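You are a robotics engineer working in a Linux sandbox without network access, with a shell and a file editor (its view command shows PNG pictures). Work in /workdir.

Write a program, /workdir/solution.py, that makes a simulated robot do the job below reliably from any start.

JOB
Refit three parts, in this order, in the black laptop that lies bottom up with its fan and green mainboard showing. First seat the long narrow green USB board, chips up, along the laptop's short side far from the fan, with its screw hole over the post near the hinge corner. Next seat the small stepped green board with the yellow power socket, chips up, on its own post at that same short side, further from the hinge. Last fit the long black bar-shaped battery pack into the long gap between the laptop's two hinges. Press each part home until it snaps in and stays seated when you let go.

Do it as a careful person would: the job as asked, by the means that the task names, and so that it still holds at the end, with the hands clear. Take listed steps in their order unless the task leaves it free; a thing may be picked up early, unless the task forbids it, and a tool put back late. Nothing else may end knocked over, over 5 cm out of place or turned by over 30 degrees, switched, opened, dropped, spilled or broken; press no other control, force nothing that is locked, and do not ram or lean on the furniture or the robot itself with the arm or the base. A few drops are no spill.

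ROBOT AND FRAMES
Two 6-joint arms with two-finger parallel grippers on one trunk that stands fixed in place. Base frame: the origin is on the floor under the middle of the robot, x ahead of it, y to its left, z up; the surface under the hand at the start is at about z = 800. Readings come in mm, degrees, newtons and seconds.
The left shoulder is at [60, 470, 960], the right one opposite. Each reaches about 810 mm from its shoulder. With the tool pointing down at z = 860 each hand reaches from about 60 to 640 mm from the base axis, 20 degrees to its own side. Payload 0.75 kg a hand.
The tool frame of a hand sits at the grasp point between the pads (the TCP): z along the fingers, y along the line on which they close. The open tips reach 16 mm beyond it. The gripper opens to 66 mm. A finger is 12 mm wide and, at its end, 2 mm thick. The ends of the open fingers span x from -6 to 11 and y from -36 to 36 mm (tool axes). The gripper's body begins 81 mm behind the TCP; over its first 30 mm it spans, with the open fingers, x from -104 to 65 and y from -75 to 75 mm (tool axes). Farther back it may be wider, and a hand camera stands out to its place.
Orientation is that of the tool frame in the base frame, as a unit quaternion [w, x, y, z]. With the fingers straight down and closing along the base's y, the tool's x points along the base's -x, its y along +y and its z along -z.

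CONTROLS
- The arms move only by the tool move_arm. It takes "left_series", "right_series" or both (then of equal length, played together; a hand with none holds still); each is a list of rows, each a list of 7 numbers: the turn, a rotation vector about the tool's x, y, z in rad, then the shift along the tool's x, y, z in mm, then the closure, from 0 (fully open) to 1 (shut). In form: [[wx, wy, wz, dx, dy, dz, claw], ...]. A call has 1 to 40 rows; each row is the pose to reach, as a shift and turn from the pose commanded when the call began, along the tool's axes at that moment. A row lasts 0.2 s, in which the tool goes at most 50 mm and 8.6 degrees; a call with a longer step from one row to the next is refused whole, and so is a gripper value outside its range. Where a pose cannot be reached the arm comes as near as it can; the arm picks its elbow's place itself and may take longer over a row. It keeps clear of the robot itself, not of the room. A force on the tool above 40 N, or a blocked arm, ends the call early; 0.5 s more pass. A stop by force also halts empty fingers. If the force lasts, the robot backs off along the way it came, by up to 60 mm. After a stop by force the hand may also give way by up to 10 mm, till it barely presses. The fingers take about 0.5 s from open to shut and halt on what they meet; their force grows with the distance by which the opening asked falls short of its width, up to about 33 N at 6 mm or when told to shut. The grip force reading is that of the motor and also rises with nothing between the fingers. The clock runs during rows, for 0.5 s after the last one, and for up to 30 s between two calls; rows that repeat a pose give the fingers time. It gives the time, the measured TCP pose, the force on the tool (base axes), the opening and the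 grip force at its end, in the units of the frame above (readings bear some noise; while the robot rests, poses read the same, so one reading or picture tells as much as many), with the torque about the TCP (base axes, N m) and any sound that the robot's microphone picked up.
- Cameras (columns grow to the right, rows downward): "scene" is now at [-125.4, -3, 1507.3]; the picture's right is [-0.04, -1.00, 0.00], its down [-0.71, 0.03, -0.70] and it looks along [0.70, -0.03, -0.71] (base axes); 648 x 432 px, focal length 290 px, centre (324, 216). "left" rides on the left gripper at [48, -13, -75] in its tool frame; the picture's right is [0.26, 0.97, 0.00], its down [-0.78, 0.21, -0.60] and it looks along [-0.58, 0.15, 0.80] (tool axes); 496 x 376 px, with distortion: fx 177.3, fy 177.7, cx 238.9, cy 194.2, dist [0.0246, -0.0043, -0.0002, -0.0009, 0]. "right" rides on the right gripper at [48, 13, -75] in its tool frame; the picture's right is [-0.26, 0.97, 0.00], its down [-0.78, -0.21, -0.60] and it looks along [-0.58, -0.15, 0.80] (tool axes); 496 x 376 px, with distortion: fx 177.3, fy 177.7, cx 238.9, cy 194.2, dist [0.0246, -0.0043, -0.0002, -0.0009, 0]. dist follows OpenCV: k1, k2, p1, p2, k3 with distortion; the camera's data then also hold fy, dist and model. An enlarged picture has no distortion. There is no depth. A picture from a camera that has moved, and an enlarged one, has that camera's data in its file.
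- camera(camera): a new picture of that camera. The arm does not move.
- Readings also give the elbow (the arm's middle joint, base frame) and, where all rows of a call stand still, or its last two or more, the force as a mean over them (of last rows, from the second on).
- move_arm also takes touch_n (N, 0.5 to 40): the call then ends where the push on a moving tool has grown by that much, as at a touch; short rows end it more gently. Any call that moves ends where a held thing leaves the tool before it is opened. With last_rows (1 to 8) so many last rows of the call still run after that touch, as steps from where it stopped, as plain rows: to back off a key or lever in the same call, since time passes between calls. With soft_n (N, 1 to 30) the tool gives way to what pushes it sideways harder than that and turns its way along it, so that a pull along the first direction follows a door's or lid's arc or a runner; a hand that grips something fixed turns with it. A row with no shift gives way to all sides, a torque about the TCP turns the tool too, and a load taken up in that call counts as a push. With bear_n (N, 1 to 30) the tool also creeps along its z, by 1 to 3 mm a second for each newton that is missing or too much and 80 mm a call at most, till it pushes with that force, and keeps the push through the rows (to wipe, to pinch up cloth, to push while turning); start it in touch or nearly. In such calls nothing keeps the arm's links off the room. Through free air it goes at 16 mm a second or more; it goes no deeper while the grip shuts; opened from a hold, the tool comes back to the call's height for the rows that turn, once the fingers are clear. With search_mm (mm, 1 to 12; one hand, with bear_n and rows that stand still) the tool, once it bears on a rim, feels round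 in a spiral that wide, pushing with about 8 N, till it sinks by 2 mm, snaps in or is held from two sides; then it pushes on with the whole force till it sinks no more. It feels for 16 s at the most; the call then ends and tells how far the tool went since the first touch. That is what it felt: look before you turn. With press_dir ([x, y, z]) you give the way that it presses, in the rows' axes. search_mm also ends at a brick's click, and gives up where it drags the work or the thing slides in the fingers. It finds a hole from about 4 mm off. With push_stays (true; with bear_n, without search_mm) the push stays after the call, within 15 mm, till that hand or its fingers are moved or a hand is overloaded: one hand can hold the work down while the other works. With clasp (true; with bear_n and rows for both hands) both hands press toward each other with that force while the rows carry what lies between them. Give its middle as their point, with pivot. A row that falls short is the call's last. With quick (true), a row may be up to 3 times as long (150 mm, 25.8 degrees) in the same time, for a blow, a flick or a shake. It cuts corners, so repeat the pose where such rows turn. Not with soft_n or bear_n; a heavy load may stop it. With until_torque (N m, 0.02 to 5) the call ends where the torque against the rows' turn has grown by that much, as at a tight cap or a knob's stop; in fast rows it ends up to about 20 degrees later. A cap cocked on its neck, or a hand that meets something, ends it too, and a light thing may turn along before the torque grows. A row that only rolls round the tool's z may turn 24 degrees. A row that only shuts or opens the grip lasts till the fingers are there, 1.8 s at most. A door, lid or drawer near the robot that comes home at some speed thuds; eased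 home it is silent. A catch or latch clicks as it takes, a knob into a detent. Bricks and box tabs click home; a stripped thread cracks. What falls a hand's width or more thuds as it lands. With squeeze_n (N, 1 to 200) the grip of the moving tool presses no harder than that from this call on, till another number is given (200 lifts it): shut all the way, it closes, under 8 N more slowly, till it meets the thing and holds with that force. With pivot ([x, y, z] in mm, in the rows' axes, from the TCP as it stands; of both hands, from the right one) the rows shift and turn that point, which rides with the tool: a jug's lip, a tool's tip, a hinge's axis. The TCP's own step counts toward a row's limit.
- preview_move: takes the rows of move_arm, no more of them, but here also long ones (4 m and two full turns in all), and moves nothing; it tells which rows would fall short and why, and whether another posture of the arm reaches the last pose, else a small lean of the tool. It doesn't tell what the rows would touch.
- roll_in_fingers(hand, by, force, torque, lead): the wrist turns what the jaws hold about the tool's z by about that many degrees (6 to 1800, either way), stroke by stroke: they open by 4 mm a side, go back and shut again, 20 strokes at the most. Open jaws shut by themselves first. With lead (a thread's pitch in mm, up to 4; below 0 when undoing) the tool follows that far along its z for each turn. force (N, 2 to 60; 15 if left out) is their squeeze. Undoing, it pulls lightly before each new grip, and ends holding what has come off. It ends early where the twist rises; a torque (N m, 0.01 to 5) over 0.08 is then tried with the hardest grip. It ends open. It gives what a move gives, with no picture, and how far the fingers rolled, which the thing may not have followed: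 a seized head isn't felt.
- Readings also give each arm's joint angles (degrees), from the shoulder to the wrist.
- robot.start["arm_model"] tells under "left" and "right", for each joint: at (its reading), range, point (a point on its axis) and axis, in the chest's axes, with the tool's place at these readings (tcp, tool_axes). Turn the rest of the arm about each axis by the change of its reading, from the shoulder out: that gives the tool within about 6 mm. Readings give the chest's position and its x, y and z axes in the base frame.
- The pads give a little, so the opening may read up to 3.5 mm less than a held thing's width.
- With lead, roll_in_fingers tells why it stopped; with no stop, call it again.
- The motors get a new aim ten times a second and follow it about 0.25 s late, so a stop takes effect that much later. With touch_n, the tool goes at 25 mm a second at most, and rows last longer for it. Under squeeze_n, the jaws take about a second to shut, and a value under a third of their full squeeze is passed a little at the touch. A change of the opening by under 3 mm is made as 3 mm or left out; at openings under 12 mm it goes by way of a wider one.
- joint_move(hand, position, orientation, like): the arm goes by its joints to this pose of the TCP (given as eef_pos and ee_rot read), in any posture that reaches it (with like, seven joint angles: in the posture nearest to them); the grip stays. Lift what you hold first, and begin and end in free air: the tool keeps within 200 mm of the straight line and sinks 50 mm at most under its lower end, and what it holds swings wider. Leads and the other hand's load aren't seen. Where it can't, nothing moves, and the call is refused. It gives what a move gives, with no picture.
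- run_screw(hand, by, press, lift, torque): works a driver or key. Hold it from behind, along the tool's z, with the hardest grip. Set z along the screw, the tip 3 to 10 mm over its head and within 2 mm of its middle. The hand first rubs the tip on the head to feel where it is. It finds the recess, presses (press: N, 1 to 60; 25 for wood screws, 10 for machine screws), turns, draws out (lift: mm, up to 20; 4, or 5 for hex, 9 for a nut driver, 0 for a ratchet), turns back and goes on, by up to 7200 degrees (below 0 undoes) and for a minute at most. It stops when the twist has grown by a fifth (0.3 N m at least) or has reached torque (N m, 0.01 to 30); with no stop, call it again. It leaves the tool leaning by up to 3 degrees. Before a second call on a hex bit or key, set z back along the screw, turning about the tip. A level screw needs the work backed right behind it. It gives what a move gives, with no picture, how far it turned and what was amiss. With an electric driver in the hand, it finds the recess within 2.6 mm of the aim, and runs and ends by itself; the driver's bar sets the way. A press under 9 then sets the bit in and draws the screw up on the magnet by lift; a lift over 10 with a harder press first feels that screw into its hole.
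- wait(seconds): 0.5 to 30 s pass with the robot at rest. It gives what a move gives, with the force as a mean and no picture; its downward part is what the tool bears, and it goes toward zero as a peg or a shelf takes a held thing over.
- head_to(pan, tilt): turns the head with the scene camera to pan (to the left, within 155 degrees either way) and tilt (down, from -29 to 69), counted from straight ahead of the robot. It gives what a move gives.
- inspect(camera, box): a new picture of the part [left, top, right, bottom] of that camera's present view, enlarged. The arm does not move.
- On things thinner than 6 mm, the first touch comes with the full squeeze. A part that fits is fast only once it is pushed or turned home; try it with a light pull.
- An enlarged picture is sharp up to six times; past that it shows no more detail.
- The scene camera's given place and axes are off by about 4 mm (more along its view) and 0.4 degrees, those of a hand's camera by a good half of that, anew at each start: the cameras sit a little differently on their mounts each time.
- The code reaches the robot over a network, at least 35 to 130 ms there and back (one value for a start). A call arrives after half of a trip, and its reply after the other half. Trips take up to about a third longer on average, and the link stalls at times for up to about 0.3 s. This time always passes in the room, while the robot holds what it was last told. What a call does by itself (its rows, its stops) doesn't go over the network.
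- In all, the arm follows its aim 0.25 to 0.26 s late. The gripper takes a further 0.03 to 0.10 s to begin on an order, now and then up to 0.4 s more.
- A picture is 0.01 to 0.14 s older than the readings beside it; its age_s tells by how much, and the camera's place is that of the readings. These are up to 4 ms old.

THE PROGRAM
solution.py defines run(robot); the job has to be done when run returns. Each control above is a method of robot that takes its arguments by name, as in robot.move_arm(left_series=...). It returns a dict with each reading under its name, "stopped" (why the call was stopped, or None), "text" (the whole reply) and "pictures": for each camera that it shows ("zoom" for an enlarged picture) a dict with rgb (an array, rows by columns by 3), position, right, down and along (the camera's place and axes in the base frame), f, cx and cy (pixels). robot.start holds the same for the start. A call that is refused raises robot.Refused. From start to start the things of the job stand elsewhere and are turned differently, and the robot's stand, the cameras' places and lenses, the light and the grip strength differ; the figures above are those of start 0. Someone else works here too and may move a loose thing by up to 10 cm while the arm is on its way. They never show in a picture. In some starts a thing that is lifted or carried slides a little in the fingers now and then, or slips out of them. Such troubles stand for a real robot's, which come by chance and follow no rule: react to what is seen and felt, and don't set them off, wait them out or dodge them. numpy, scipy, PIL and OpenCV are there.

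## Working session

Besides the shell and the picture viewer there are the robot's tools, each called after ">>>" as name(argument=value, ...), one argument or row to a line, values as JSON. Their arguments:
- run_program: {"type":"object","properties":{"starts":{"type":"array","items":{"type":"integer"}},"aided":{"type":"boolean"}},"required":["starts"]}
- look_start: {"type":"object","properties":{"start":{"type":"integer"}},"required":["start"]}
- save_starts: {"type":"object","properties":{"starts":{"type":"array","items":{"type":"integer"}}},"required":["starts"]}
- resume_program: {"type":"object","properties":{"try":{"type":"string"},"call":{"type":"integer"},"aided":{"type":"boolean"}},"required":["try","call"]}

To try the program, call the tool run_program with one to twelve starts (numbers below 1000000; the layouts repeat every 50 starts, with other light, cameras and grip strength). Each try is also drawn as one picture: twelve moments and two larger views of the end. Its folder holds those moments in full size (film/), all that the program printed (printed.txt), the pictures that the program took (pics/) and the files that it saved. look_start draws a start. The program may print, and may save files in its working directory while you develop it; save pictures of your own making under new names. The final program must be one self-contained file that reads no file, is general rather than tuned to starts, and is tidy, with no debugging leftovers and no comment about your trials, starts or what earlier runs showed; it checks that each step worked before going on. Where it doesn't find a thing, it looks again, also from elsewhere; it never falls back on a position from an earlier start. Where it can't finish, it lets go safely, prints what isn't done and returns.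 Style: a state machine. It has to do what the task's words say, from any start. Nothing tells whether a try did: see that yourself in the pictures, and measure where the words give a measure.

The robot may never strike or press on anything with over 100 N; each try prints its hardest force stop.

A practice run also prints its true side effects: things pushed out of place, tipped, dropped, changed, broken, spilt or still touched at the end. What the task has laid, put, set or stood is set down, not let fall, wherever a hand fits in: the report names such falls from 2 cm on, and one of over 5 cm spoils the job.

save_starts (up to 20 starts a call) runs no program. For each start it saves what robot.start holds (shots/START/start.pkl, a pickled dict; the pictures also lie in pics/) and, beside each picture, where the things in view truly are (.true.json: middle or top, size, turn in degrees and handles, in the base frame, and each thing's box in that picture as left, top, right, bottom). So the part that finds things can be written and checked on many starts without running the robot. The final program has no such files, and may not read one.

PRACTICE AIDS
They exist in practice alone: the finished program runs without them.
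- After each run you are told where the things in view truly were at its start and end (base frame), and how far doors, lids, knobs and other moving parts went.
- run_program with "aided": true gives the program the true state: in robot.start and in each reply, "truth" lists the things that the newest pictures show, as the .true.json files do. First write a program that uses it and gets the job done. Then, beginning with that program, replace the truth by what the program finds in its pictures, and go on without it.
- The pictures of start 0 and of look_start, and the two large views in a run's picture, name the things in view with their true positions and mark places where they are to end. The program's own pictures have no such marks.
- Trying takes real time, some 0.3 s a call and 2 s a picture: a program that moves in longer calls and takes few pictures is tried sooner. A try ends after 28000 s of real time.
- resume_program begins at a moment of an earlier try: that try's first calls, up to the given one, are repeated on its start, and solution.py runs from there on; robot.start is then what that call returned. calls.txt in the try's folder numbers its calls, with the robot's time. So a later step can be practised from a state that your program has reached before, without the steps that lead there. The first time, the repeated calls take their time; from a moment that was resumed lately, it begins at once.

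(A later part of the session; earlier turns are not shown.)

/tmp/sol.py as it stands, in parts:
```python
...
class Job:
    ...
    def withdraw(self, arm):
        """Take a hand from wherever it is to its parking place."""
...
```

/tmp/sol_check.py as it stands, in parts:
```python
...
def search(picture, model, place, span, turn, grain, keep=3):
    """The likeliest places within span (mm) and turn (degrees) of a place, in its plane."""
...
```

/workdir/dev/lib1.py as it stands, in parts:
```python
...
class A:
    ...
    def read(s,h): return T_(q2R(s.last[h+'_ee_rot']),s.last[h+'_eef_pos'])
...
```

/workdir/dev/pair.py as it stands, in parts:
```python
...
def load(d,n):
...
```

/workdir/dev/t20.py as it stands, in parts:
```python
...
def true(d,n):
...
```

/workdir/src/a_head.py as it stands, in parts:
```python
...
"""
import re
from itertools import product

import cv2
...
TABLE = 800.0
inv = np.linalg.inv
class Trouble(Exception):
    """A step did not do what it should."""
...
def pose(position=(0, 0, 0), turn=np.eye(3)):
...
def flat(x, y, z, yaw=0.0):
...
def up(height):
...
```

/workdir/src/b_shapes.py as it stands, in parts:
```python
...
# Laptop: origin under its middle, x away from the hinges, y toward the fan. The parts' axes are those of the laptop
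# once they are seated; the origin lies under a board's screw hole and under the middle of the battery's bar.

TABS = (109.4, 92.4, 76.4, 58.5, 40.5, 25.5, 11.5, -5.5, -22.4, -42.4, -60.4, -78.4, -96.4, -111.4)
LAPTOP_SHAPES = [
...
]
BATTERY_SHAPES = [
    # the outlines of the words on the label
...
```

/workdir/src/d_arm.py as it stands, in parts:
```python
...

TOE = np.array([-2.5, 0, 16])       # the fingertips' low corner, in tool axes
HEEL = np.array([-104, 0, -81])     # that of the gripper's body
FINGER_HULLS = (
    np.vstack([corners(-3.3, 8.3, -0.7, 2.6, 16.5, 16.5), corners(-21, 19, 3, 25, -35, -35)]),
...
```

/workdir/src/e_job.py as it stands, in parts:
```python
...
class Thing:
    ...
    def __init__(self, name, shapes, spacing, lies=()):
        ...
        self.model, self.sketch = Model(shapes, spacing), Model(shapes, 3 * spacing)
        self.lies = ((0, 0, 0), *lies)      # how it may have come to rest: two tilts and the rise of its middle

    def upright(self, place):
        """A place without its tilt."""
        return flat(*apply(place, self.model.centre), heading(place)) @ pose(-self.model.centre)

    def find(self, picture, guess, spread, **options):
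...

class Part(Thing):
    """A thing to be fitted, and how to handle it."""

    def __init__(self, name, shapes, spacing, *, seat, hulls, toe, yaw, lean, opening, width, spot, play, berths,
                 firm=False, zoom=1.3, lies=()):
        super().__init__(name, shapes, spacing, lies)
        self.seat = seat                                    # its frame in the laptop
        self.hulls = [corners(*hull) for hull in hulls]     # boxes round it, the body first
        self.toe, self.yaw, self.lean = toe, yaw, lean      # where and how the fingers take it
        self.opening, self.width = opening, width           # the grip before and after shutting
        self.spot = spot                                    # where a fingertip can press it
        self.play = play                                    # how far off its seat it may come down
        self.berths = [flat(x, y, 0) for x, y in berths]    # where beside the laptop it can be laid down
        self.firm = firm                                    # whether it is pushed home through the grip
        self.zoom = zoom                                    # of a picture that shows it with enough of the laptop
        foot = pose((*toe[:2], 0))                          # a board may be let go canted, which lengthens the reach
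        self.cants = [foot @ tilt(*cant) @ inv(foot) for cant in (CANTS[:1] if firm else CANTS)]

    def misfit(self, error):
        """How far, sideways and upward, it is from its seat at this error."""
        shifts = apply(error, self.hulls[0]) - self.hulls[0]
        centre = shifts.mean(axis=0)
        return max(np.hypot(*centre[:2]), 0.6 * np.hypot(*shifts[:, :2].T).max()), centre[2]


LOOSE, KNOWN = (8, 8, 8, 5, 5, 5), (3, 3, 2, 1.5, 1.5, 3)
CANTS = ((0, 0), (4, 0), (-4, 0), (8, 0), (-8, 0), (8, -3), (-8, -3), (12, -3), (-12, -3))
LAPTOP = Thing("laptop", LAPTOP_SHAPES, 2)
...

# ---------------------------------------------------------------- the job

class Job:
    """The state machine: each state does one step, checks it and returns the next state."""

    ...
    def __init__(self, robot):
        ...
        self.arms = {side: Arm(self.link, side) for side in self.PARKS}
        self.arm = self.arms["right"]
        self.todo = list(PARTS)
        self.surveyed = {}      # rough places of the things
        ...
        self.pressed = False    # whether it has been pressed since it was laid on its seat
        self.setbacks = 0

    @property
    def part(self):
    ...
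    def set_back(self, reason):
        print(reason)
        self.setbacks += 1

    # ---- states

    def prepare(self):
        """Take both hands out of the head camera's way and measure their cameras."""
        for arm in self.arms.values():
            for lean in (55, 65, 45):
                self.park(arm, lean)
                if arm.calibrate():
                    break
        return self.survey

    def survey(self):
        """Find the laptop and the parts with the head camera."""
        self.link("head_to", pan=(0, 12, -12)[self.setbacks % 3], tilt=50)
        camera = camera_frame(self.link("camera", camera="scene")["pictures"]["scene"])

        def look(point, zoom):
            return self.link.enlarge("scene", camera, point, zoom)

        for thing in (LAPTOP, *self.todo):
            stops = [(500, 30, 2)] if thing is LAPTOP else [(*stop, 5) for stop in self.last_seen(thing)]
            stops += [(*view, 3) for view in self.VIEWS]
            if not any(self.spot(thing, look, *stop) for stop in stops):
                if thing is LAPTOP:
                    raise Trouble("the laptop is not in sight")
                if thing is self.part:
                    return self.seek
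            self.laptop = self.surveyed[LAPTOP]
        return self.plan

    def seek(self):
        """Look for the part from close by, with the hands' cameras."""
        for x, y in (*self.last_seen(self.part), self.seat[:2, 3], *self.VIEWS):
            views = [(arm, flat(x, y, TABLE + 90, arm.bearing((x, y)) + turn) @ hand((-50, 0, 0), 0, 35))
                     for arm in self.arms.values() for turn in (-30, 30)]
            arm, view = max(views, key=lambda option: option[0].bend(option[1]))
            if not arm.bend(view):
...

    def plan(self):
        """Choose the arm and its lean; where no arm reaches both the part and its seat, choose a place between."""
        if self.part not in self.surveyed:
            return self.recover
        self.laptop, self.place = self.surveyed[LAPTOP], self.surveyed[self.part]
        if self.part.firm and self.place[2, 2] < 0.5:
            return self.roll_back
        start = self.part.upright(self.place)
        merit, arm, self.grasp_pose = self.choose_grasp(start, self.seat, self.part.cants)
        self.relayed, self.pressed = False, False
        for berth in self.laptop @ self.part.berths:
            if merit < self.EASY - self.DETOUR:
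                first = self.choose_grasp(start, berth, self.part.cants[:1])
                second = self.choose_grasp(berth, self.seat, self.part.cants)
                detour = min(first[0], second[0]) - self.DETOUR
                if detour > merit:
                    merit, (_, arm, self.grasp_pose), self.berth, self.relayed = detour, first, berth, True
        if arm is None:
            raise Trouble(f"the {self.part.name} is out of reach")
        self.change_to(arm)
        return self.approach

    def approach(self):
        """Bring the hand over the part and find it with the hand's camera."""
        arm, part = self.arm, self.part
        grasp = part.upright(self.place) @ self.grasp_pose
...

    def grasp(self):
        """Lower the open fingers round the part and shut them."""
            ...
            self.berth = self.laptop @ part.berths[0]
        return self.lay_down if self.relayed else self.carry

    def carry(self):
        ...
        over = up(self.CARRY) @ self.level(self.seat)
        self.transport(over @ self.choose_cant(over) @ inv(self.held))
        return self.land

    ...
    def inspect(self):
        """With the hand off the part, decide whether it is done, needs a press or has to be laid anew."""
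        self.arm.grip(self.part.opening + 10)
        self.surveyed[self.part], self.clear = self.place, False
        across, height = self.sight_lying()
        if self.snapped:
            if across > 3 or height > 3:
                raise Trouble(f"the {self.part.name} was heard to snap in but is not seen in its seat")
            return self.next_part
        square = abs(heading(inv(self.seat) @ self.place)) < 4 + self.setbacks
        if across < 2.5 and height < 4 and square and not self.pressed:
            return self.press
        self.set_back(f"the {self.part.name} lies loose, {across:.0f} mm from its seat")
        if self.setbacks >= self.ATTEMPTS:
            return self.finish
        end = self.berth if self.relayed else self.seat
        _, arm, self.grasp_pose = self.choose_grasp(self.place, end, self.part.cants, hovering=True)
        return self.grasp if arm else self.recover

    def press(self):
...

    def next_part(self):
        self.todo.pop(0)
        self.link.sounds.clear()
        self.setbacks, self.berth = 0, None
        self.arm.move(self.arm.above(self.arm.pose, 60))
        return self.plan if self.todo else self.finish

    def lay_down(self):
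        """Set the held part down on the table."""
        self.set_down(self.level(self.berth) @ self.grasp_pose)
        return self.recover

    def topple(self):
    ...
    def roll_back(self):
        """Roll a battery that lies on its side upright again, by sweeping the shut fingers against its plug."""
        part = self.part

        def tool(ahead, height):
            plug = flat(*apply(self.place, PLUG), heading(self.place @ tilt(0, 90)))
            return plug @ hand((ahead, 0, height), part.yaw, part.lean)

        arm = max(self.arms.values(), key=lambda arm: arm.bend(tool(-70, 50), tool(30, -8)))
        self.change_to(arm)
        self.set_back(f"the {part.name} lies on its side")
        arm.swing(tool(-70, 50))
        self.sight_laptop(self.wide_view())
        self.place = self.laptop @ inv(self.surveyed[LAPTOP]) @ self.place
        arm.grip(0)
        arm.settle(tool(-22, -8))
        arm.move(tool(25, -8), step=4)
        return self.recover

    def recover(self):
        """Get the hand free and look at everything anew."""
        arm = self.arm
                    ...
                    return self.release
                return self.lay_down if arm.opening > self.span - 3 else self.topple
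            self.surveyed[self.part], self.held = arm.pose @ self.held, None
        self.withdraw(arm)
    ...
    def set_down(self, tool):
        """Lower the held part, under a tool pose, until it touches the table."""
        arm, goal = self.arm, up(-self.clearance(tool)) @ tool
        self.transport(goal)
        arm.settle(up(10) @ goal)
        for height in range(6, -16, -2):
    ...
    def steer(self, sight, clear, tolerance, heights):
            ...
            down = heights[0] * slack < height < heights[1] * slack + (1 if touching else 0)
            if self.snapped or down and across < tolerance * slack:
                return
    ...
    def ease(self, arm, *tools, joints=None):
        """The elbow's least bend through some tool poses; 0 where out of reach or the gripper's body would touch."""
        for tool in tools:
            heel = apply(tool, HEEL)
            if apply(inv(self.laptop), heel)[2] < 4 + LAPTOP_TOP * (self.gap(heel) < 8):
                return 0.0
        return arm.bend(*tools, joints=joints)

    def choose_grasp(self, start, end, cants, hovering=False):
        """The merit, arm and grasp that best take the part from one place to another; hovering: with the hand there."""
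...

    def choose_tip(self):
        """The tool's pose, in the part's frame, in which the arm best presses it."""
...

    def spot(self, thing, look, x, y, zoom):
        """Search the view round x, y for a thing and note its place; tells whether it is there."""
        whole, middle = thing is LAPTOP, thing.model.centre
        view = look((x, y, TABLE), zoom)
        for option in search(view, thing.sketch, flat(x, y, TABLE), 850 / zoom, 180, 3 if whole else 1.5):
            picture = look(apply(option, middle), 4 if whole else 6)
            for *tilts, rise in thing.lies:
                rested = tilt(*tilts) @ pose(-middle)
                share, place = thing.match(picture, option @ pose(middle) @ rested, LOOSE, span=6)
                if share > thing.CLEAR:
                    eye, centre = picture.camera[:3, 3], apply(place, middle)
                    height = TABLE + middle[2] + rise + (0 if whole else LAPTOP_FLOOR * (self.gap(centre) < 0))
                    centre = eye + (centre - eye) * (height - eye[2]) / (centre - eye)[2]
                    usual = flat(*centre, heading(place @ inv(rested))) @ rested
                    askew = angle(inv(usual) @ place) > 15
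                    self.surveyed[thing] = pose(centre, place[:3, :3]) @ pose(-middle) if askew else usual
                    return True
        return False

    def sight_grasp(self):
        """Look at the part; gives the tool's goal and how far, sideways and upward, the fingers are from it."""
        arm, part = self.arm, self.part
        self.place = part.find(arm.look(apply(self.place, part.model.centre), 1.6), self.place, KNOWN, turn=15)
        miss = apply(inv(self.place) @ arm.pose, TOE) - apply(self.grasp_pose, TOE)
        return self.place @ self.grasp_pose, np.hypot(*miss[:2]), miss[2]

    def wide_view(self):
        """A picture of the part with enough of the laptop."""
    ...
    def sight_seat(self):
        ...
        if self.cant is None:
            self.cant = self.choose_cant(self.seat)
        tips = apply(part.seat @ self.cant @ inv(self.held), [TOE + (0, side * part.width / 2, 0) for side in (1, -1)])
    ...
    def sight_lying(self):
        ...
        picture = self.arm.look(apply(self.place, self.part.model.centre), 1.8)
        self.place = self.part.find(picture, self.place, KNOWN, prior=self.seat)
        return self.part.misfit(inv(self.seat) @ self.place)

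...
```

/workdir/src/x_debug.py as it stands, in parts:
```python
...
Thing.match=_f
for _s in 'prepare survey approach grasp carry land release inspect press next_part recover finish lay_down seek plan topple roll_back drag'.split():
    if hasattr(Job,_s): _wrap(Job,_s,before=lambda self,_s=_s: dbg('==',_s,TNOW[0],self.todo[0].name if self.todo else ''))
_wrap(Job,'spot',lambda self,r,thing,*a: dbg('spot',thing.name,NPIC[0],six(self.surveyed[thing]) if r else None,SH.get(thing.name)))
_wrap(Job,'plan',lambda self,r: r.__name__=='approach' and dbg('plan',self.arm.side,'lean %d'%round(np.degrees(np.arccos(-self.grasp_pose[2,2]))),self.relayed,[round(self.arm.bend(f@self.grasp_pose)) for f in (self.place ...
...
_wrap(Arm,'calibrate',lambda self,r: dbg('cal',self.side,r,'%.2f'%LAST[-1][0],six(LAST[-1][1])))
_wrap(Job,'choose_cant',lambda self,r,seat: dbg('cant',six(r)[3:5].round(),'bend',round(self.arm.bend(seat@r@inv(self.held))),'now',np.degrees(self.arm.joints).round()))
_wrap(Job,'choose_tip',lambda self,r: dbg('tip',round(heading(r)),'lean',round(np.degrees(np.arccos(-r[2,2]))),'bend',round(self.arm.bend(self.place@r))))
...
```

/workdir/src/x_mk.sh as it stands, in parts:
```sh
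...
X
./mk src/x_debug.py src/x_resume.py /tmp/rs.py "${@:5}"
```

View /workdir/pics/m.png

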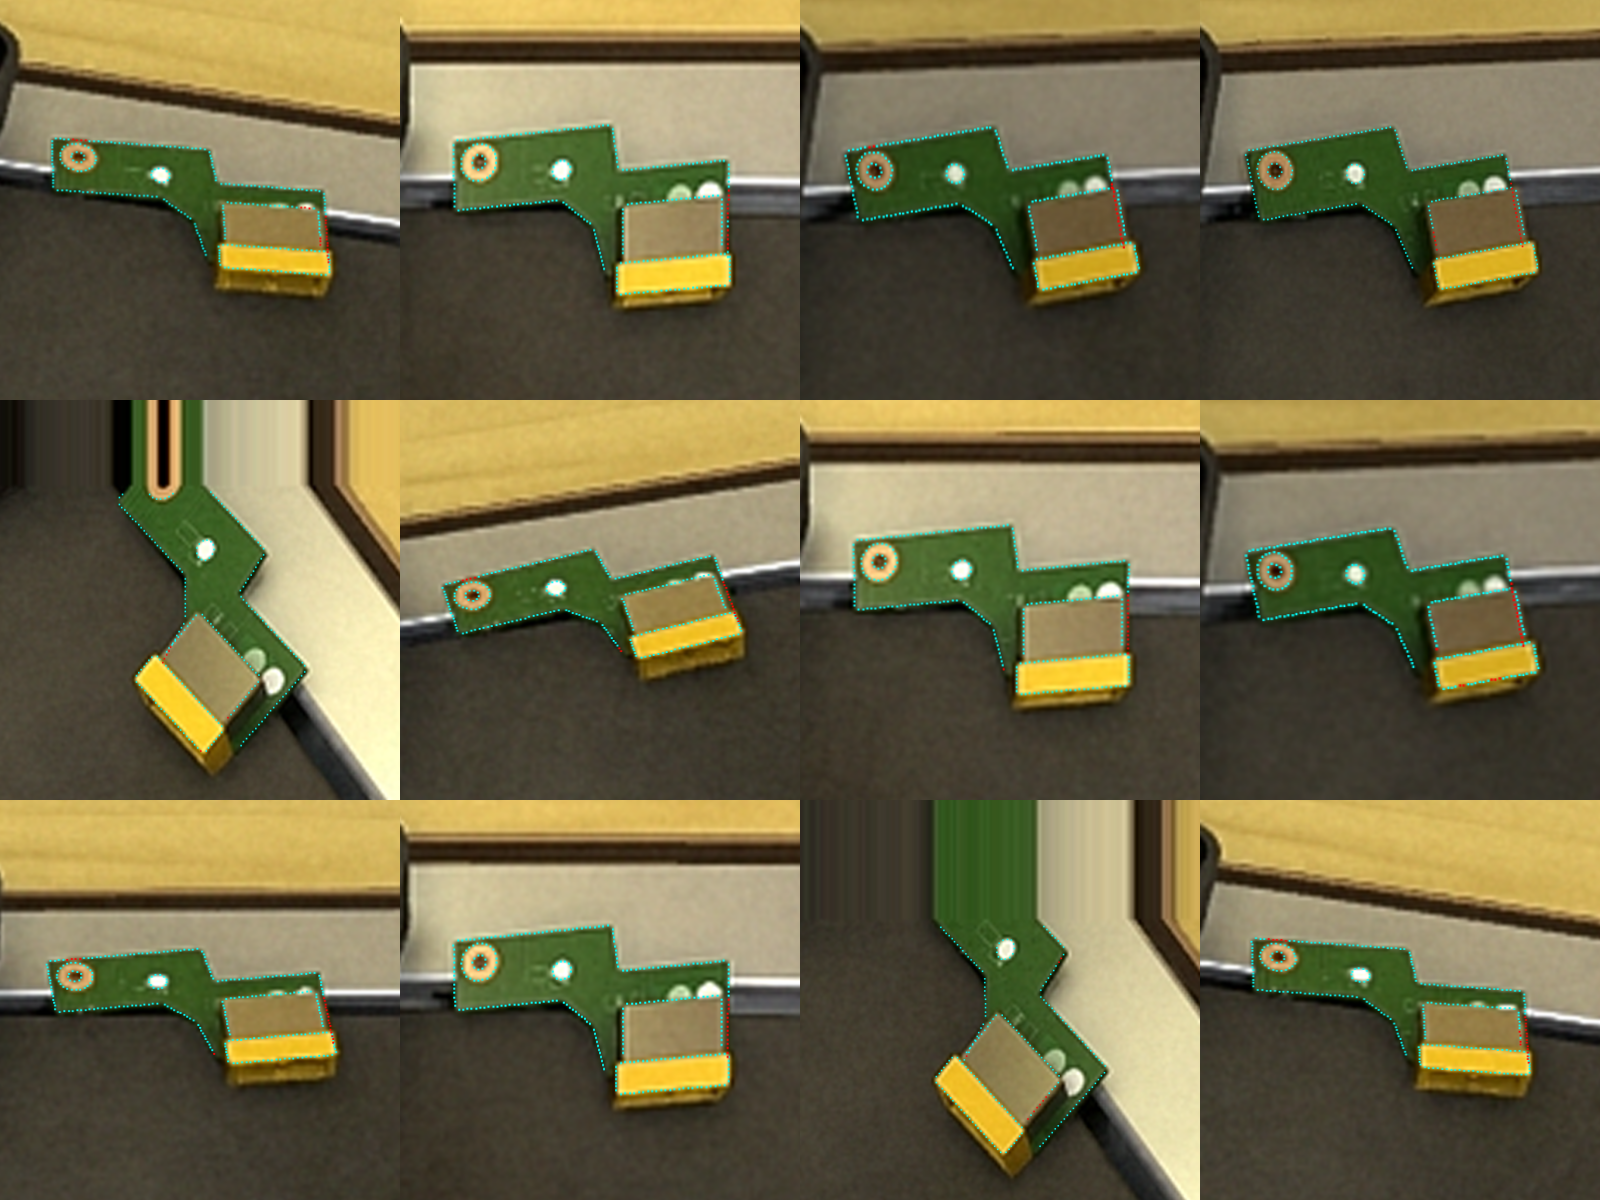

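```bash
cd /workdir && python3 - <<'E'
import re
def sub(f,a,b,n=1):
    s=open(f).read(); assert s.count(a)==n,(f,a,s.count(a)); open(f,'w').write(s.replace(a,b))
B,D,J='src/b_shapes.py','src/d_arm.py','src/e_job.py'
sub(B,'BATTERY_SHAPES = [','''JACK_BACK_SHAPES = [
    ("disc", "light", 2.45, 0, 0, 2.85), ("disc", "dark", 2.45, 0, 0, 1.1), ("disc", "light", 2.4, -13.1, 2.5, 1.45),
    ("box", "warm", 6.6, -38.05, -20.9, 19.4, 24.1),
    ("path", "brown", 6.3, -37, 18.5, -37, 10.5, -22, 10.5, -22, 18.5),
    ("path", "green", 2.3, -38.95, 18.7, -39.05, 3.4, -22.05, 3.35, -21.1, -3.7, 4.05, -3.75, 4.05, 7, -13, 7,
     -18, 11.45, -19.8, 18.85),
]
BATTERY_SHAPES = [''')
sub(B,'''the origin lies under a board's screw hole and under the middle of the battery's bar.
''','''the origin lies under a board's screw hole and under the middle of the battery's bar.
# A board's back is drawn as it lies after half a turn about its x axis.
''')
sub(D,'''TOE = np.array([-2.5, 0, 16])       # the fingertips' low corner, in tool axes
HEEL = np.array([-104, 0, -81])     # that of the gripper's body
''','''TOE = np.array([-2.5, 0, 16])                       # the fingertips' low corner, in tool axes
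BODY = np.array([(-104, 0, -81), (65, 0, -62)])     # the corners of the gripper's body and of its camera
''')
sub(J,'''        self.lies = ((0, 0, 0), *lies)      # how it may have come to rest: two tilts and the rise of its middle

    def upright(self, place):
        """A place without its tilt."""
        return flat(*apply(place, self.model.centre), heading(place)) @ pose(-self.model.centre)
''','''        self.lies = ((0, 0, 0), *lies)      # how it may have come to rest: two tilts and the rise of its middle
        self.faces = [self]                 # the same thing with each side up that it is known by
''')
s=open(J).read()
a=s.index('class Part(Thing):'); b=s.index('    def misfit(self, error):')
s=s[:a]+'''class Part(Thing):
    """A thing to be fitted, and how to handle it."""

    def __init__(self, name, shapes, spacing, *, seat, hulls, toe, yaw, lean, opening, width, berths,
                 spot=None, play=None, neck=None, firm=False, zoom=1.3, lies=(), front=None):
        super().__init__(name, shapes, spacing, lies)
        self.seat = seat                                    # its frame in the laptop
        self.hulls = [corners(*hull) for hull in hulls]     # boxes round it, the body first
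        self.toe, self.yaw, self.lean = toe, yaw, lean      # where and how the fingers take it
        self.opening, self.width = opening, width           # the grip before and after shutting
        self.berths = [flat(x, y, 0) for x, y in berths]    # where beside the laptop it can be laid down
        self.spot = spot                                    # where a fingertip can press it
        self.play = play                                    # how far off its seat it may come down
        self.neck = neck                                    # where the fingers can pinch it in its seat
        self.firm = firm                                    # whether it is pushed home through the grip
        self.zoom = zoom                                    # of a picture that shows it with enough of the laptop
        self.front = front                                  # of a board that lies upside down: the board chips up
        foot = pose((*toe[:2], 0))                          # a board may be let go canted, which lengthens the reach
        self.cants, self.slants = ([foot @ tilt(*cant) @ inv(foot) for cant in (cants[:1] if firm else cants)]
                                   for cants in (SEAT_CANTS, TABLE_CANTS))
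        if front:
            self.faces.append(front)
            front.faces.append(self)

'''+s[b:]
a=s.index('CANTS = ((0, 0), (4, 0)'); b=s.index('# ---------------------------------------------------------------- the job')
s=s[:a]+'''SEAT_CANTS = ((0, 0), (4, 0), (-4, 0), (8, 0), (-8, 0), (8, -3), (-8, -3), (12, -3), (-12, -3))
TABLE_CANTS = ((0, 0), (0, -20), (0, 20), (15, 0), (-15, 0))
LAPTOP = Thing("laptop", LAPTOP_SHAPES, 2)
LAPTOP_SIZE, LAPTOP_FLOOR, LAPTOP_RIM, LAPTOP_TOP = np.array([118, 170]), 12, 15.5, 18
BESIDE, LEANING = ((-90, -215), (-40, -215), (10, -215)), ((35, 0, 6), (-35, 0, 6))
PLUG = (26, 13, 8)      # the end of the battery's plug

# The boards sit so near the laptop's rim that the fingers have to let go of them before the press.
USB = Part("USB board", USB_SHAPES, 1, seat=flat(-78.15, -142.35, 12.7), hulls=[(-33, 80, -28, 9, 0, 5)],
           toe=(-9, -19.4, 2.6), yaw=0, lean=35, opening=23, width=13, berths=BESIDE, spot=(28, -10, 1), play=1.2)
JACK = Part("power socket board", JACK_SHAPES, 0.7, seat=flat(40.75, -143.85, 10.3), hulls=[(-40, 5, -25, 5, 0, 6)],
            toe=(-32, -13.7, 2.9), yaw=0, lean=35, opening=30, width=20, berths=BESIDE, spot=(-21, -12.5, 5.3),
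            play=1.1, neck=(-9, -1.6, 2), lies=LEANING)
# In place of a seat, a board that lies upside down has a spot on the table where it can be turned over.
JACK_BACK = Part(JACK.name, JACK_BACK_SHAPES, 0.7, seat=flat(-40, -240, 0), hulls=[(-40, 4, -4, 25, 0, 6.6)],
                 toe=(-32, 13.7, 1.2), yaw=0, lean=38, opening=30, width=20, berths=[(x, -240) for x, _ in BESIDE],
                 lies=LEANING, front=JACK)
# The battery is lowered a little off the wall of its gap.
BATTERY = Part("battery pack", BATTERY_SHAPES, 1, seat=flat(-109, -0.3, 7.2),
               hulls=[(-10, 10, -114, 114, 0, 18), (0, 26, 1, 25, 4, 12)],
               toe=(0, -5, 8), yaw=-90, lean=25, opening=36, width=18.5, berths=[(-175, 0)], spot=(0, 0, 18),
               play=0.8, firm=True, zoom=1.05, lies=[(0, -25, 2), (0, -90, 1)])
PARTS = [USB, JACK, BATTERY]


'''+s[b:]
a=s.index('    def plan(self):'); b=s.index('    def grasp(self):')
s=s[:a]+'''    def plan(self):
        """Choose the arm, its grasp and the part's way."""
        if self.part not in self.surveyed:
            return self.recover
        self.laptop, self.place, self.pressed = self.surveyed[LAPTOP], self.surveyed[self.part], False
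        if self.part.firm and self.place[2, 2] < 0.5:
            return self.roll_back
        arm = self.choose_route()
        if arm is None:
            raise Trouble(f"the {self.part.name} is out of reach")
        self.change_to(arm)
        return self.approach

    def approach(self):
        """Bring the hand over the part and find it with the hand's camera."""
        arm, part, expected = self.arm, self.part, self.place
        arm.swing(arm.above(expected @ self.grasp_pose, 110))
        arm.move(arm.above(expected @ self.grasp_pose, 55))
        arm.grip(part.opening + 20)
        centre = apply(expected, part.model.centre)
        self.place = part.find(arm.look(centre, 1.8), expected, LOOSE, span=45, turn=15)
        self.clear = self.gap(centre) > self.ROOM and min(expected[2, 2], self.place[2, 2]) > np.cos(np.radians(11))
        return self.grasp if self.clear else self.inspect

'''+s[b:]
a=s.index('    def choose_grasp(self'); b=s.index('    def choose_tip(self):')
s=s[:a]+'''    def grasps(self, place, hovering=False):
        """The ways to take the part at a place, as Grasps; hovering: with the working hand already over it."""
        part, options = self.part, []
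        arms, joints = ([self.arm], self.arm.joints) if hovering else (self.arms.values(), None)
        beside = hovering and 0 < self.gap(apply(place, part.model.centre)) < self.ROOM
        usual = [(0, lean) for lean in (15, 25, 30, 35, 38, 41) if lean >= 35 or not part.front]
        odd = [way for way in product((0, 180), (-15, 0, 15, 25, 35, 55)) if self.setbacks and way not in usual]
        rolls = (0, 6, -6, 12, -12) if self.setbacks else (0,)
        sidesteps = (0, 0.5, -0.5, 1, -1) if beside else (0,)
        for arm, (turn, lean), roll, side in product(arms, usual + odd, rolls, sidesteps):
            tool = hand(part.toe, part.yaw + turn + 14 * side, lean, roll) @ pose((0, 3.2 * np.sign(side), 0))
            cost = 2 * abs(roll) + abs(lean - part.lean) / 20 + turn / 60 + abs(side)
            cost += 20 * beside * self.crowding(place @ tool)
            ease = self.ease(arm, place @ tool, joints=joints)
            if ease:
                options.append(Grasp(arm, tool, place, joints, ease, cost, (turn, lean) in usual))
        return options

    def choose_grasp(self, grasps, ends):
        """The merit, grasp and end of the best way to one of some ends, which are pairs of a place and its cost."""
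        def merit(grasp, end, ease):
            return min(ease, self.EASY) + ease / 1000 - grasp.cost - end[1]

        best = (-999, None, None)
        for grasp, end in sorted(product(grasps, ends), key=lambda pair: -merit(*pair, pair[0].ease)):
            if merit(grasp, end, grasp.ease) <= best[0]:
                break
            first, last = grasp.place @ grasp.tool, up(2) @ end[0] @ grasp.tool
            ease = self.ease(grasp.arm, first, up(self.CARRY) @ blend(first, last, 0.5), last, joints=grasp.joints)
            if ease and merit(grasp, end, ease) > best[0]:
                best = merit(grasp, end, ease), grasp, end[0]
        return best

    def choose_route(self, hovering=False):
        """Choose the grasp, and a berth if the part had better be laid down on the way; gives the arm, or None."""
        def straight(grasps):
            seats = [(self.seat @ cant, angle(cant)) for cant in part.cants]
            return self.choose_grasp([grasp for grasp in grasps if grasp.usual], seats)

        part, grasps, self.relayed = self.part, self.grasps(self.place, hovering), False
        merit, grasp, _ = straight(grasps)
        middle = pose(part.hulls[0].mean(axis=0))
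        spins = [middle @ flat(0, 0, 0, turn) @ inv(middle) for turn in range(-135, 136, 45)]
        for site in self.laptop @ part.berths:
            if merit < self.EASY - self.DETOUR:
                berths = [(site @ spin @ cant, angle(spin) / 3 + angle(cant)) for spin in spins for cant in part.slants
                          if self.gap(apply(site @ spin, part.hulls[0])).min() > 10]
                first, onward = self.choose_grasp(grasps, berths), straight(self.grasps(site))
                detour = min(first[0], onward[0]) - self.DETOUR
                if detour > merit:
                    merit, (_, grasp, self.berth), self.relayed = detour, first, True
        self.grasp_pose = grasp and grasp.tool
        return grasp and grasp.arm

    def choose_cant(self, place, cants):
        """The least tilt of the held part over a place that the arm's reach asks for."""
        arm = self.arm
        eases = [self.ease(arm, up(2) @ place @ cant @ inv(self.held), joints=arm.joints) for cant in cants]
        if not any(eases):
            raise Trouble(f"the {self.part.name} cannot be brought to its place as it is held")
        return cants[np.argmax([min(ease, self.EASY) - angle(cant) - 99 * (not ease)
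                                for ease, cant in zip(eases, cants)])]

'''+s[b:]
a=s.index('    def spot(self'); b=s.index('    def sight_grasp(self):')
s=s[:a]+'''    def spot(self, thing, look, x, y, zoom):
        """Search the view round x, y for a thing, and note its place and which side is up; tells whether it is there."""
        view = look((x, y, TABLE), zoom)
        for face in thing.faces:
            whole, middle = face is LAPTOP, face.model.centre
            for option in search(view, face.sketch, flat(x, y, TABLE), 850 / zoom, 180, 3 if whole else 1.5):
                picture = look(apply(option, middle), 4 if whole else 6)
                for *tilts, rise in face.lies:
                    rested = tilt(*tilts) @ pose(-middle)
                    share, place = face.match(picture, option @ pose(middle) @ rested, LOOSE, span=6)
                    if share > face.CLEAR:
                        self.note(face, picture, place, rested, rise)
                        self.todo = [face if part is thing else part for part in self.todo]
                        return True
        return False

    def note(self, thing, picture, place, rested, rise):
        """Keep a place seen from afar, moved along the line of sight to the height at which the thing must lie."""
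        middle = thing.model.centre
        eye, centre = picture.camera[:3, 3], apply(place, middle)
        height = TABLE + middle[2] + rise + (0 if thing is LAPTOP else LAPTOP_FLOOR * (self.gap(centre) < 0))
        centre = eye + (centre - eye) * (height - eye[2]) / (centre - eye)[2]
        usual = flat(*centre, heading(place @ inv(rested))) @ rested
        askew = angle(inv(usual) @ place) > 15
        self.surveyed[thing] = pose(centre, place[:3, :3]) @ pose(-middle) if askew else usual

'''+s[b:]
open(J,'w').write(s)
sub('src/a_head.py','import re\n','import re\nfrom collections import namedtuple\n')
sub(J,'''class Job:
''','''# An arm, its tool in the part's frame, the part's place and the joints to start from, how well that is reached,
# what speaks against it, and whether the part can go on to its seat in it.
Grasp = namedtuple("Grasp", "arm tool place joints ease cost usual")


class Job:
''')
sub(J,'''        return self.lay_down if self.relayed else self.carry
''','''        return self.lay_down if self.relayed else self.turn_over if part.front else self.carry
''')
sub(J,'self.choose_cant(over)','self.choose_cant(over, self.part.cants)')
sub(J,'self.choose_cant(self.seat)','self.choose_cant(self.seat, part.cants)')
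sub(J,'''        self.arm.grip(self.part.opening + 10)
        self.surveyed[self.part], self.clear = self.place, False
        across, height = self.sight_lying()
        if self.snapped:
            if across > 3 or height > 3:
                raise Trouble(f"the {self.part.name} was heard to snap in but is not seen in its seat")
            return self.next_part
        square = abs(heading(inv(self.seat) @ self.place)) < 4 + self.setbacks
        if across < 2.5 and height < 4 and square and not self.pressed:
            return self.press
        self.set_back(f"the {self.part.name} lies loose, {across:.0f} mm from its seat")
        if self.setbacks >= self.ATTEMPTS:
            return self.finish
        end = self.berth if self.relayed else self.seat
        _, arm, self.grasp_pose = self.choose_grasp(self.place, end, self.part.cants, hovering=True)
        return self.grasp if arm else self.recover
''','''        part = self.part
        self.arm.grip(part.opening + 10)
        self.surveyed[part], self.clear = self.place, False
        across, height = self.sight_lying()
        twist = abs(heading(inv(self.seat) @ self.place))
        if self.snapped:
            if twist > 2.5 and part.neck and self.pinches < 3:
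                return self.straighten
            if across > 3 or height > 3:
                raise Trouble(f"the {part.name} was heard to snap in but is not seen in its seat")
            return self.next_part
        if across < 2.5 and height < 4 and twist < 4 + self.setbacks and not (self.pressed or part.front):
            return self.press
        self.set_back(f"the {part.name} lies loose")
        if self.setbacks >= self.ATTEMPTS:
            return self.finish
        self.surveyed[part] = self.surveyed[LAPTOP] @ inv(self.laptop) @ self.place
        return self.grasp if self.choose_route(hovering=True) else self.plan
''')
sub(J,'''    def next_part(self):
        self.todo.pop(0)
        self.link.sounds.clear()
        self.setbacks, self.berth = 0, None
''','''    def straighten(self):
        """Pinch the neck of a board that has snapped in askew, which turns it into line with the fingers."""
        arm, part = self.arm, self.part
        self.pinches += 1
        tools = [hand(part.neck, part.yaw, lean, roll) for roll in (0, 8, -8) for lean in (35, 38, 30)]
        tool = max(self.seat @ tools, key=lambda tool: min(self.ease(arm, tool, joints=arm.joints), self.EASY - 10))
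        if self.ease(arm, tool, joints=arm.joints):
            self.grasp_pose = inv(self.place) @ tool
            arm.grip(20)
            self.steer(self.sight_grasp, clear=7, tolerance=0.7, heights=(-1, 1))
            arm.grip(0, squeeze_n=self.PINCH)
            arm.grip(20)
            arm.move(arm.above(arm.pose, 25), step=6)
        return self.inspect

    def next_part(self):
        self.todo.pop(0)
        self.link.sounds.clear()
        self.setbacks, self.pinches, self.berth = 0, 0, None
''')
sub(J,'''        self.setbacks = 0

''','''        self.pinches = 0        # how often it has been straightened there
        self.setbacks = 0

''')
sub(J,'''        self.set_down(self.level(self.berth) @ self.grasp_pose)
        return self.recover
''','''        self.setbacks += 1
        berth = self.level(self.berth)
        self.set_down(berth @ self.choose_cant(berth, self.part.slants) @ inv(self.held))
        return self.recover

    def turn_over(self):
        """Roll the wrist until the board hangs by its end, stand it on that, and let it swing down chips up."""
        arm, part = self.arm, self.part
        length = part.hulls[0][:, 0].max() - part.toe[0]

        def tools(site):
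            ahead = site @ hand((0, 0, length + 15), 0, part.lean)
            return ahead, *(site @ hand((x, 0, z), 180, -50) for x, z in ((0, length + 15), (-length, 12)))

        def ease(site):
            ahead, *rolled = tools(site)
            return min(self.ease(arm, ahead, joints=arm.joints), self.ease(arm, *rolled), self.EASY)

        sites = self.laptop @ part.berths
        site = max((self.level(site) @ flat(0, 0, 0, turn) for turn in (0, -25, 25, 50) for site in sites), key=ease)
        self.set_back(f"the {part.name} is upside down")
        if not ease(site):
            return self.lay_down
        ahead, hanging, _ = tools(site)
        self.transport(ahead)
        arm.move(ahead)
        arm.swing(hanging)
        arm.grip(0, squeeze_n=4 * self.PINCH)
        self.check_grip()
        self.lower(hanging)
        arm.grip(0, squeeze_n=self.PINCH / 2)
        standing = arm.pose
        for slope in np.radians((20, 35, 50, 65)):
            swing = (-length * np.sin(slope) - 3, 0, length * (np.cos(slope) - 1) - 1)
            arm.move(pose(site[:3, :3] @ swing) @ standing, step=4)
        self.todo[0], self.surveyed[part.front] = part.front, site
        return self.recover
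''')
sub(J,'''        """Lower the held part, under a tool pose, until it touches the table."""
        arm, goal = self.arm, up(-self.clearance(tool)) @ tool
        self.transport(goal)
        arm.settle''','''        self.transport(tool)
        self.lower(tool)

    def lower(self, tool):
        """Lower the held part, under a tool pose, until it touches the table."""
        arm, goal = self.arm, up(-self.clearance(tool)) @ tool
        arm.settle''')
sub(J,'''        arm = self.arm
        for count in range(30):''','''        arm, loose = self.arm, not self.snapped
        for count in range(30):''')
sub(J,'if self.snapped or down and across','if loose and self.snapped or down and across')
sub(J,'''        for tool in tools:
            heel = apply(tool, HEEL)
            if apply(inv(self.laptop), heel)[2] < 4 + LAPTOP_TOP * (self.gap(heel) < 8):
                return 0.0
''','''        body = np.vstack([apply(tool, BODY) for tool in tools])
        if np.any(apply(inv(self.laptop), body)[:, 2] < 4 + LAPTOP_TOP * (self.gap(body) < 8)):
            return 0.0
''')
sub(J,'''        self.place = self.part.find(picture, self.place, KNOWN, prior=self.seat)
''','''        near = self.part.misfit(inv(self.seat) @ self.place)[0] < 8
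        self.place = self.part.find(picture, self.place, KNOWN, prior=self.seat if near else None)
''')
sub(J,'''                return self.lay_down if arm.opening > self.span - 3 else self.topple
''','''                return self.lay_down if arm.opening > self.span - 3 or self.part.front else self.topple
''')
X='src/x_debug.py'
sub(X,"topple roll_back drag'","topple roll_back turn_over straighten'")
sub(X,"lambda self,r,seat: dbg('cant'","lambda self,r,seat,c: dbg('cant'")
sub(X,"six(self.surveyed[thing]) if r else None,SH.get(thing.name)))","[('back' if getattr(f,'front',0) else '',six(self.surveyed[f])) for f in thing.faces if f is LAPTOP or f in self.todo][0] if r else None,SH.get(thing.name)))")
E
./mk && awk 'length>120{print FILENAME": "FNR}' src/[a-e]_*.py; ls shots | tr '\n' ' '; cat shots/$(ls shots | head -1)/pics/*scene*.true.json | head -c 900
```

```text
src/e_job.py: 618
0 1 10 11 12 13 14 15 16 17 18 19 2 3 4 5 52 6 7 8 9 {"time_s": 0.0, "things": [{"name": "opened laptop", "centre": [495.0, 77.0, 814.0], "size": [340.0, 236.0, 14.0], "yaw": -91.0, "tilt": 0, "foot_top_z": [807.0, 821.0], "box": [231, 203, 347, 261]}, {"name": "usb board", "centre": [460.0, -199.0, 803.0], "size": [34.0, 110.0, 6.0], "yaw": -90.0, "tilt": 0, "foot_top_z": [800.0, 806.0], "box": [373, 225, 387, 252]}, {"name": "laptop battery pack", "centre": [333.0, 100.0, 809.0], "size": [226.0, 35.0, 18.0], "yaw": -90.0, "tilt": 0, "foot_top_z": [800.0, 818.0], "box": [239, 268, 321, 282]}, {"name": "power jack board", "centre": [578.0, -192.0, 803.0], "size": [28.0, 43.0, 7.0], "yaw": -90.0, "tilt": 0, "foot_top_z": [800.0, 807.0], "box": [366, 206, 376, 216]}, {"name": "cooling fan", "centre": [464.0, 189.0, 814.0], "moves": "turns", "axis": [0.0, 0.0, 1.0], "pivot": [464.0, 189.0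, 814.0], "now": -0.0, "shut_open": [0.0, 360.0], "box"
```

```bash
cd /workdir && python3 - <<'E'
def sub(f,a,b,n=1):
    s=open(f).read(); assert s.count(a)==n,(f,a,s.count(a)); open(f,'w').write(s.replace(a,b))
J='src/e_job.py'
sub(J,'''        self.surveyed[part] = self.surveyed[LAPTOP] @ inv(self.laptop) @ self.place
        return self.grasp if self.choose_route(hovering=True) else self.plan
''','''        if self.choose_route(hovering=True):
            return self.grasp
        self.surveyed[part] = self.surveyed[LAPTOP] @ inv(self.laptop) @ self.place
        self.withdraw(self.arm)
        return self.plan
''')
sub(J,'"""Search the view round x, y for a thing, and note its place and which side is up; tells whether it is there."""','"""Search the view round x, y for a thing, note its place and which side is up; tells whether it is there."""')
E
./mk; cp solution.py /tmp/sol.py; cp old/solution_066.py /tmp/solold.py
cat > dev/layouts.py <<'E'
# laptop x,y,turn ; usb x,y   (truth of starts 30..39 and saved shots)
import glob,json
L=[(528,172,-82,460,-99),(567,103,-86,510,-199),(501,135,-93,460,-149),(474,159,-106,410,-99),(518,33,-85,460,-199),(535,168,-71,460,-99),(560,172,-91,510,-149),(572,109,-86,510,-149),(563,99,-86,510,-149),(497,111,-65,410,-149)]
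for f in sorted(glob.glob('/workdir/shots/*/pics/*scene*.true.json')):
    t={x['name']:x for x in json.load(open(f))['things']}
    if 'opened laptop' in t and 'usb board' in t:
        a,b=t['opened laptop'],t['usb board']; L.append((*a['centre'][:2],a['yaw'],*b['centre'][:2]))
E
cat > dev/plan0.py <<'E'
import sys,pickle,time; sys.path[:0]=['/tmp','/workdir/dev']
import numpy as np, sol, solold
from layouts import L
class R: start=pickle.load(open('/workdir/shots/0/start.pkl','rb')); Refused=Exception
for lx,ly,t,ux,uy in L:
    row=[]
    for k,(cx,cy) in enumerate(((ux,uy),(ux+118,uy+7),(ux-127,uy+299))):
        res=[]
        for m in (solold,sol):
            j=m.Job(R()); j.change_to=lambda arm,j=j: setattr(j,'arm',arm); j.todo=j.todo[k:]; p=j.part
            c=np.vstack(p.hulls); c=(c.min(0)+c.max(0))/2
            j.surveyed={m.LAPTOP:m.flat(lx,ly,800,t+90),p:m.flat(cx-c[0],cy-c[1],800)}
            t0=time.time(); j.plan(); dt=time.time()-t0
            res.append('%s%d%s'%(j.arm.side[0],round(np.degrees(np.arccos(-j.grasp_pose[2,2]))),'*%d'%round((m.inv(j.laptop)@j.berth)[0,3]) if j.relayed else ''))
        row.append(res[0]+('' if res[0]==res[1] else ' => '+res[1])+' %.1fs'%dt)
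    print((lx,ly,t),row)
E
python3 dev/plan0.py
```

```text
(528, 172, -82) ['r35 0.2s', 'r41 0.4s', 'l25 0.2s']
(567, 103, -86) ['r35 0.2s', 'r38 0.2s', 'l25 0.2s']
(501, 135, -93) ['r35 0.2s', 'r35 0.2s', 'l25 0.2s']
(474, 159, -106) ['r35 0.2s', 'r35 0.2s', 'l25 0.2s']
(518, 33, -85) ['r35 0.2s', 'r35 0.2s', 'l25 0.2s']
(535, 168, -71) ['r35 0.2s', 'r41 3.0s', 'l25 0.2s']
(560, 172, -91) ['r35 0.2s', 'r41 2.3s', 'l25 0.2s']
(572, 109, -86) ['r35 0.2s', 'r41 0.2s', 'l25 0.2s']
(563, 99, -86) ['r35 0.2s', 'r35 0.2s', 'l25 0.2s']
(497, 111, -65) ['r35 0.2s', 'r35 0.2s', 'l25 0.2s']
(495.0, 77.0, -91.0) ['r35 0.2s', 'r35 0.2s', 'l25 0.2s']
(470.0, 110.0, -87.0) ['r35 0.2s', 'r35 0.2s', 'l25 0.2s']
(520.0, 130.0, -75.0) ['r35 0.2s', 'r35 0.2s', 'l25 0.2s']
(606.0, 41.0, -70.0) ['r35 0.2s', 'r41 0.2s', 'l25 0.2s']
(578.0, 112.0, -82.0) ['r35 0.2s', 'r41 0.3s', 'l25 0.2s']
(511.0, 154.0, -90.0) ['r35 0.2s', 'r38 0.2s', 'l25 0.2s']
(591.0, 79.0, -70.0) ['r35 0.2s', 'r41 0.3s', 'l25 0.2s']
(491.0, 102.0, -91.0) ['r35 0.2s', 'r35 0.2s', 'l25 0.2s']
(539.0, 162.0, -88.0) ['r35 0.2s', 'r41 0.3s', 'l25 0.2s']
(491.0, 111.0, -98.0) ['r35 0.2s', 'r35 0.2s', 'l25 0.2s']
(548.0, 153.0, -96.0) ['r35 0.2s', 'r41 0.3s', 'l25 0.2s']
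(480.0, 135.0, -79.0) ['r35 0.2s', 'r35 0.2s', 'l25 0.2s']
(523.0, 130.0, -93.0) ['r35 0.2s', 'r35 0.2s', 'l25 0.2s']
(534.0, 197.0, -93.0) ['r38 0.2s', 'r35*-90 0.8s', 'l25 0.2s']
(599.0, 88.0, -78.0) ['r35 0.2s', 'r41 0.3s', 'l25 0.2s']
(461.0, 73.0, -101.0) ['r35 0.2s', 'r35 0.2s', 'l25 0.2s']
(523.0, 130.0, -93.0) ['r35 0.2s', 'r35 0.2s', 'l25 0.2s']
(518.0, 128.0, -78.0) ['r35 0.2s', 'r35 0.3s', 'l25 0.2s']
(513.0, 98.0, -93.0) ['r35 0.3s', 'r35 0.2s', 'l25 0.2s']
(574.0, 79.0, -80.0) ['r35 0.2s', 'r35 0.2s', 'l25 0.2s']
(569.0, 102.0, -100.0) ['r35 0.3s', 'r35 0.2s', 'l25 0.2s']
```

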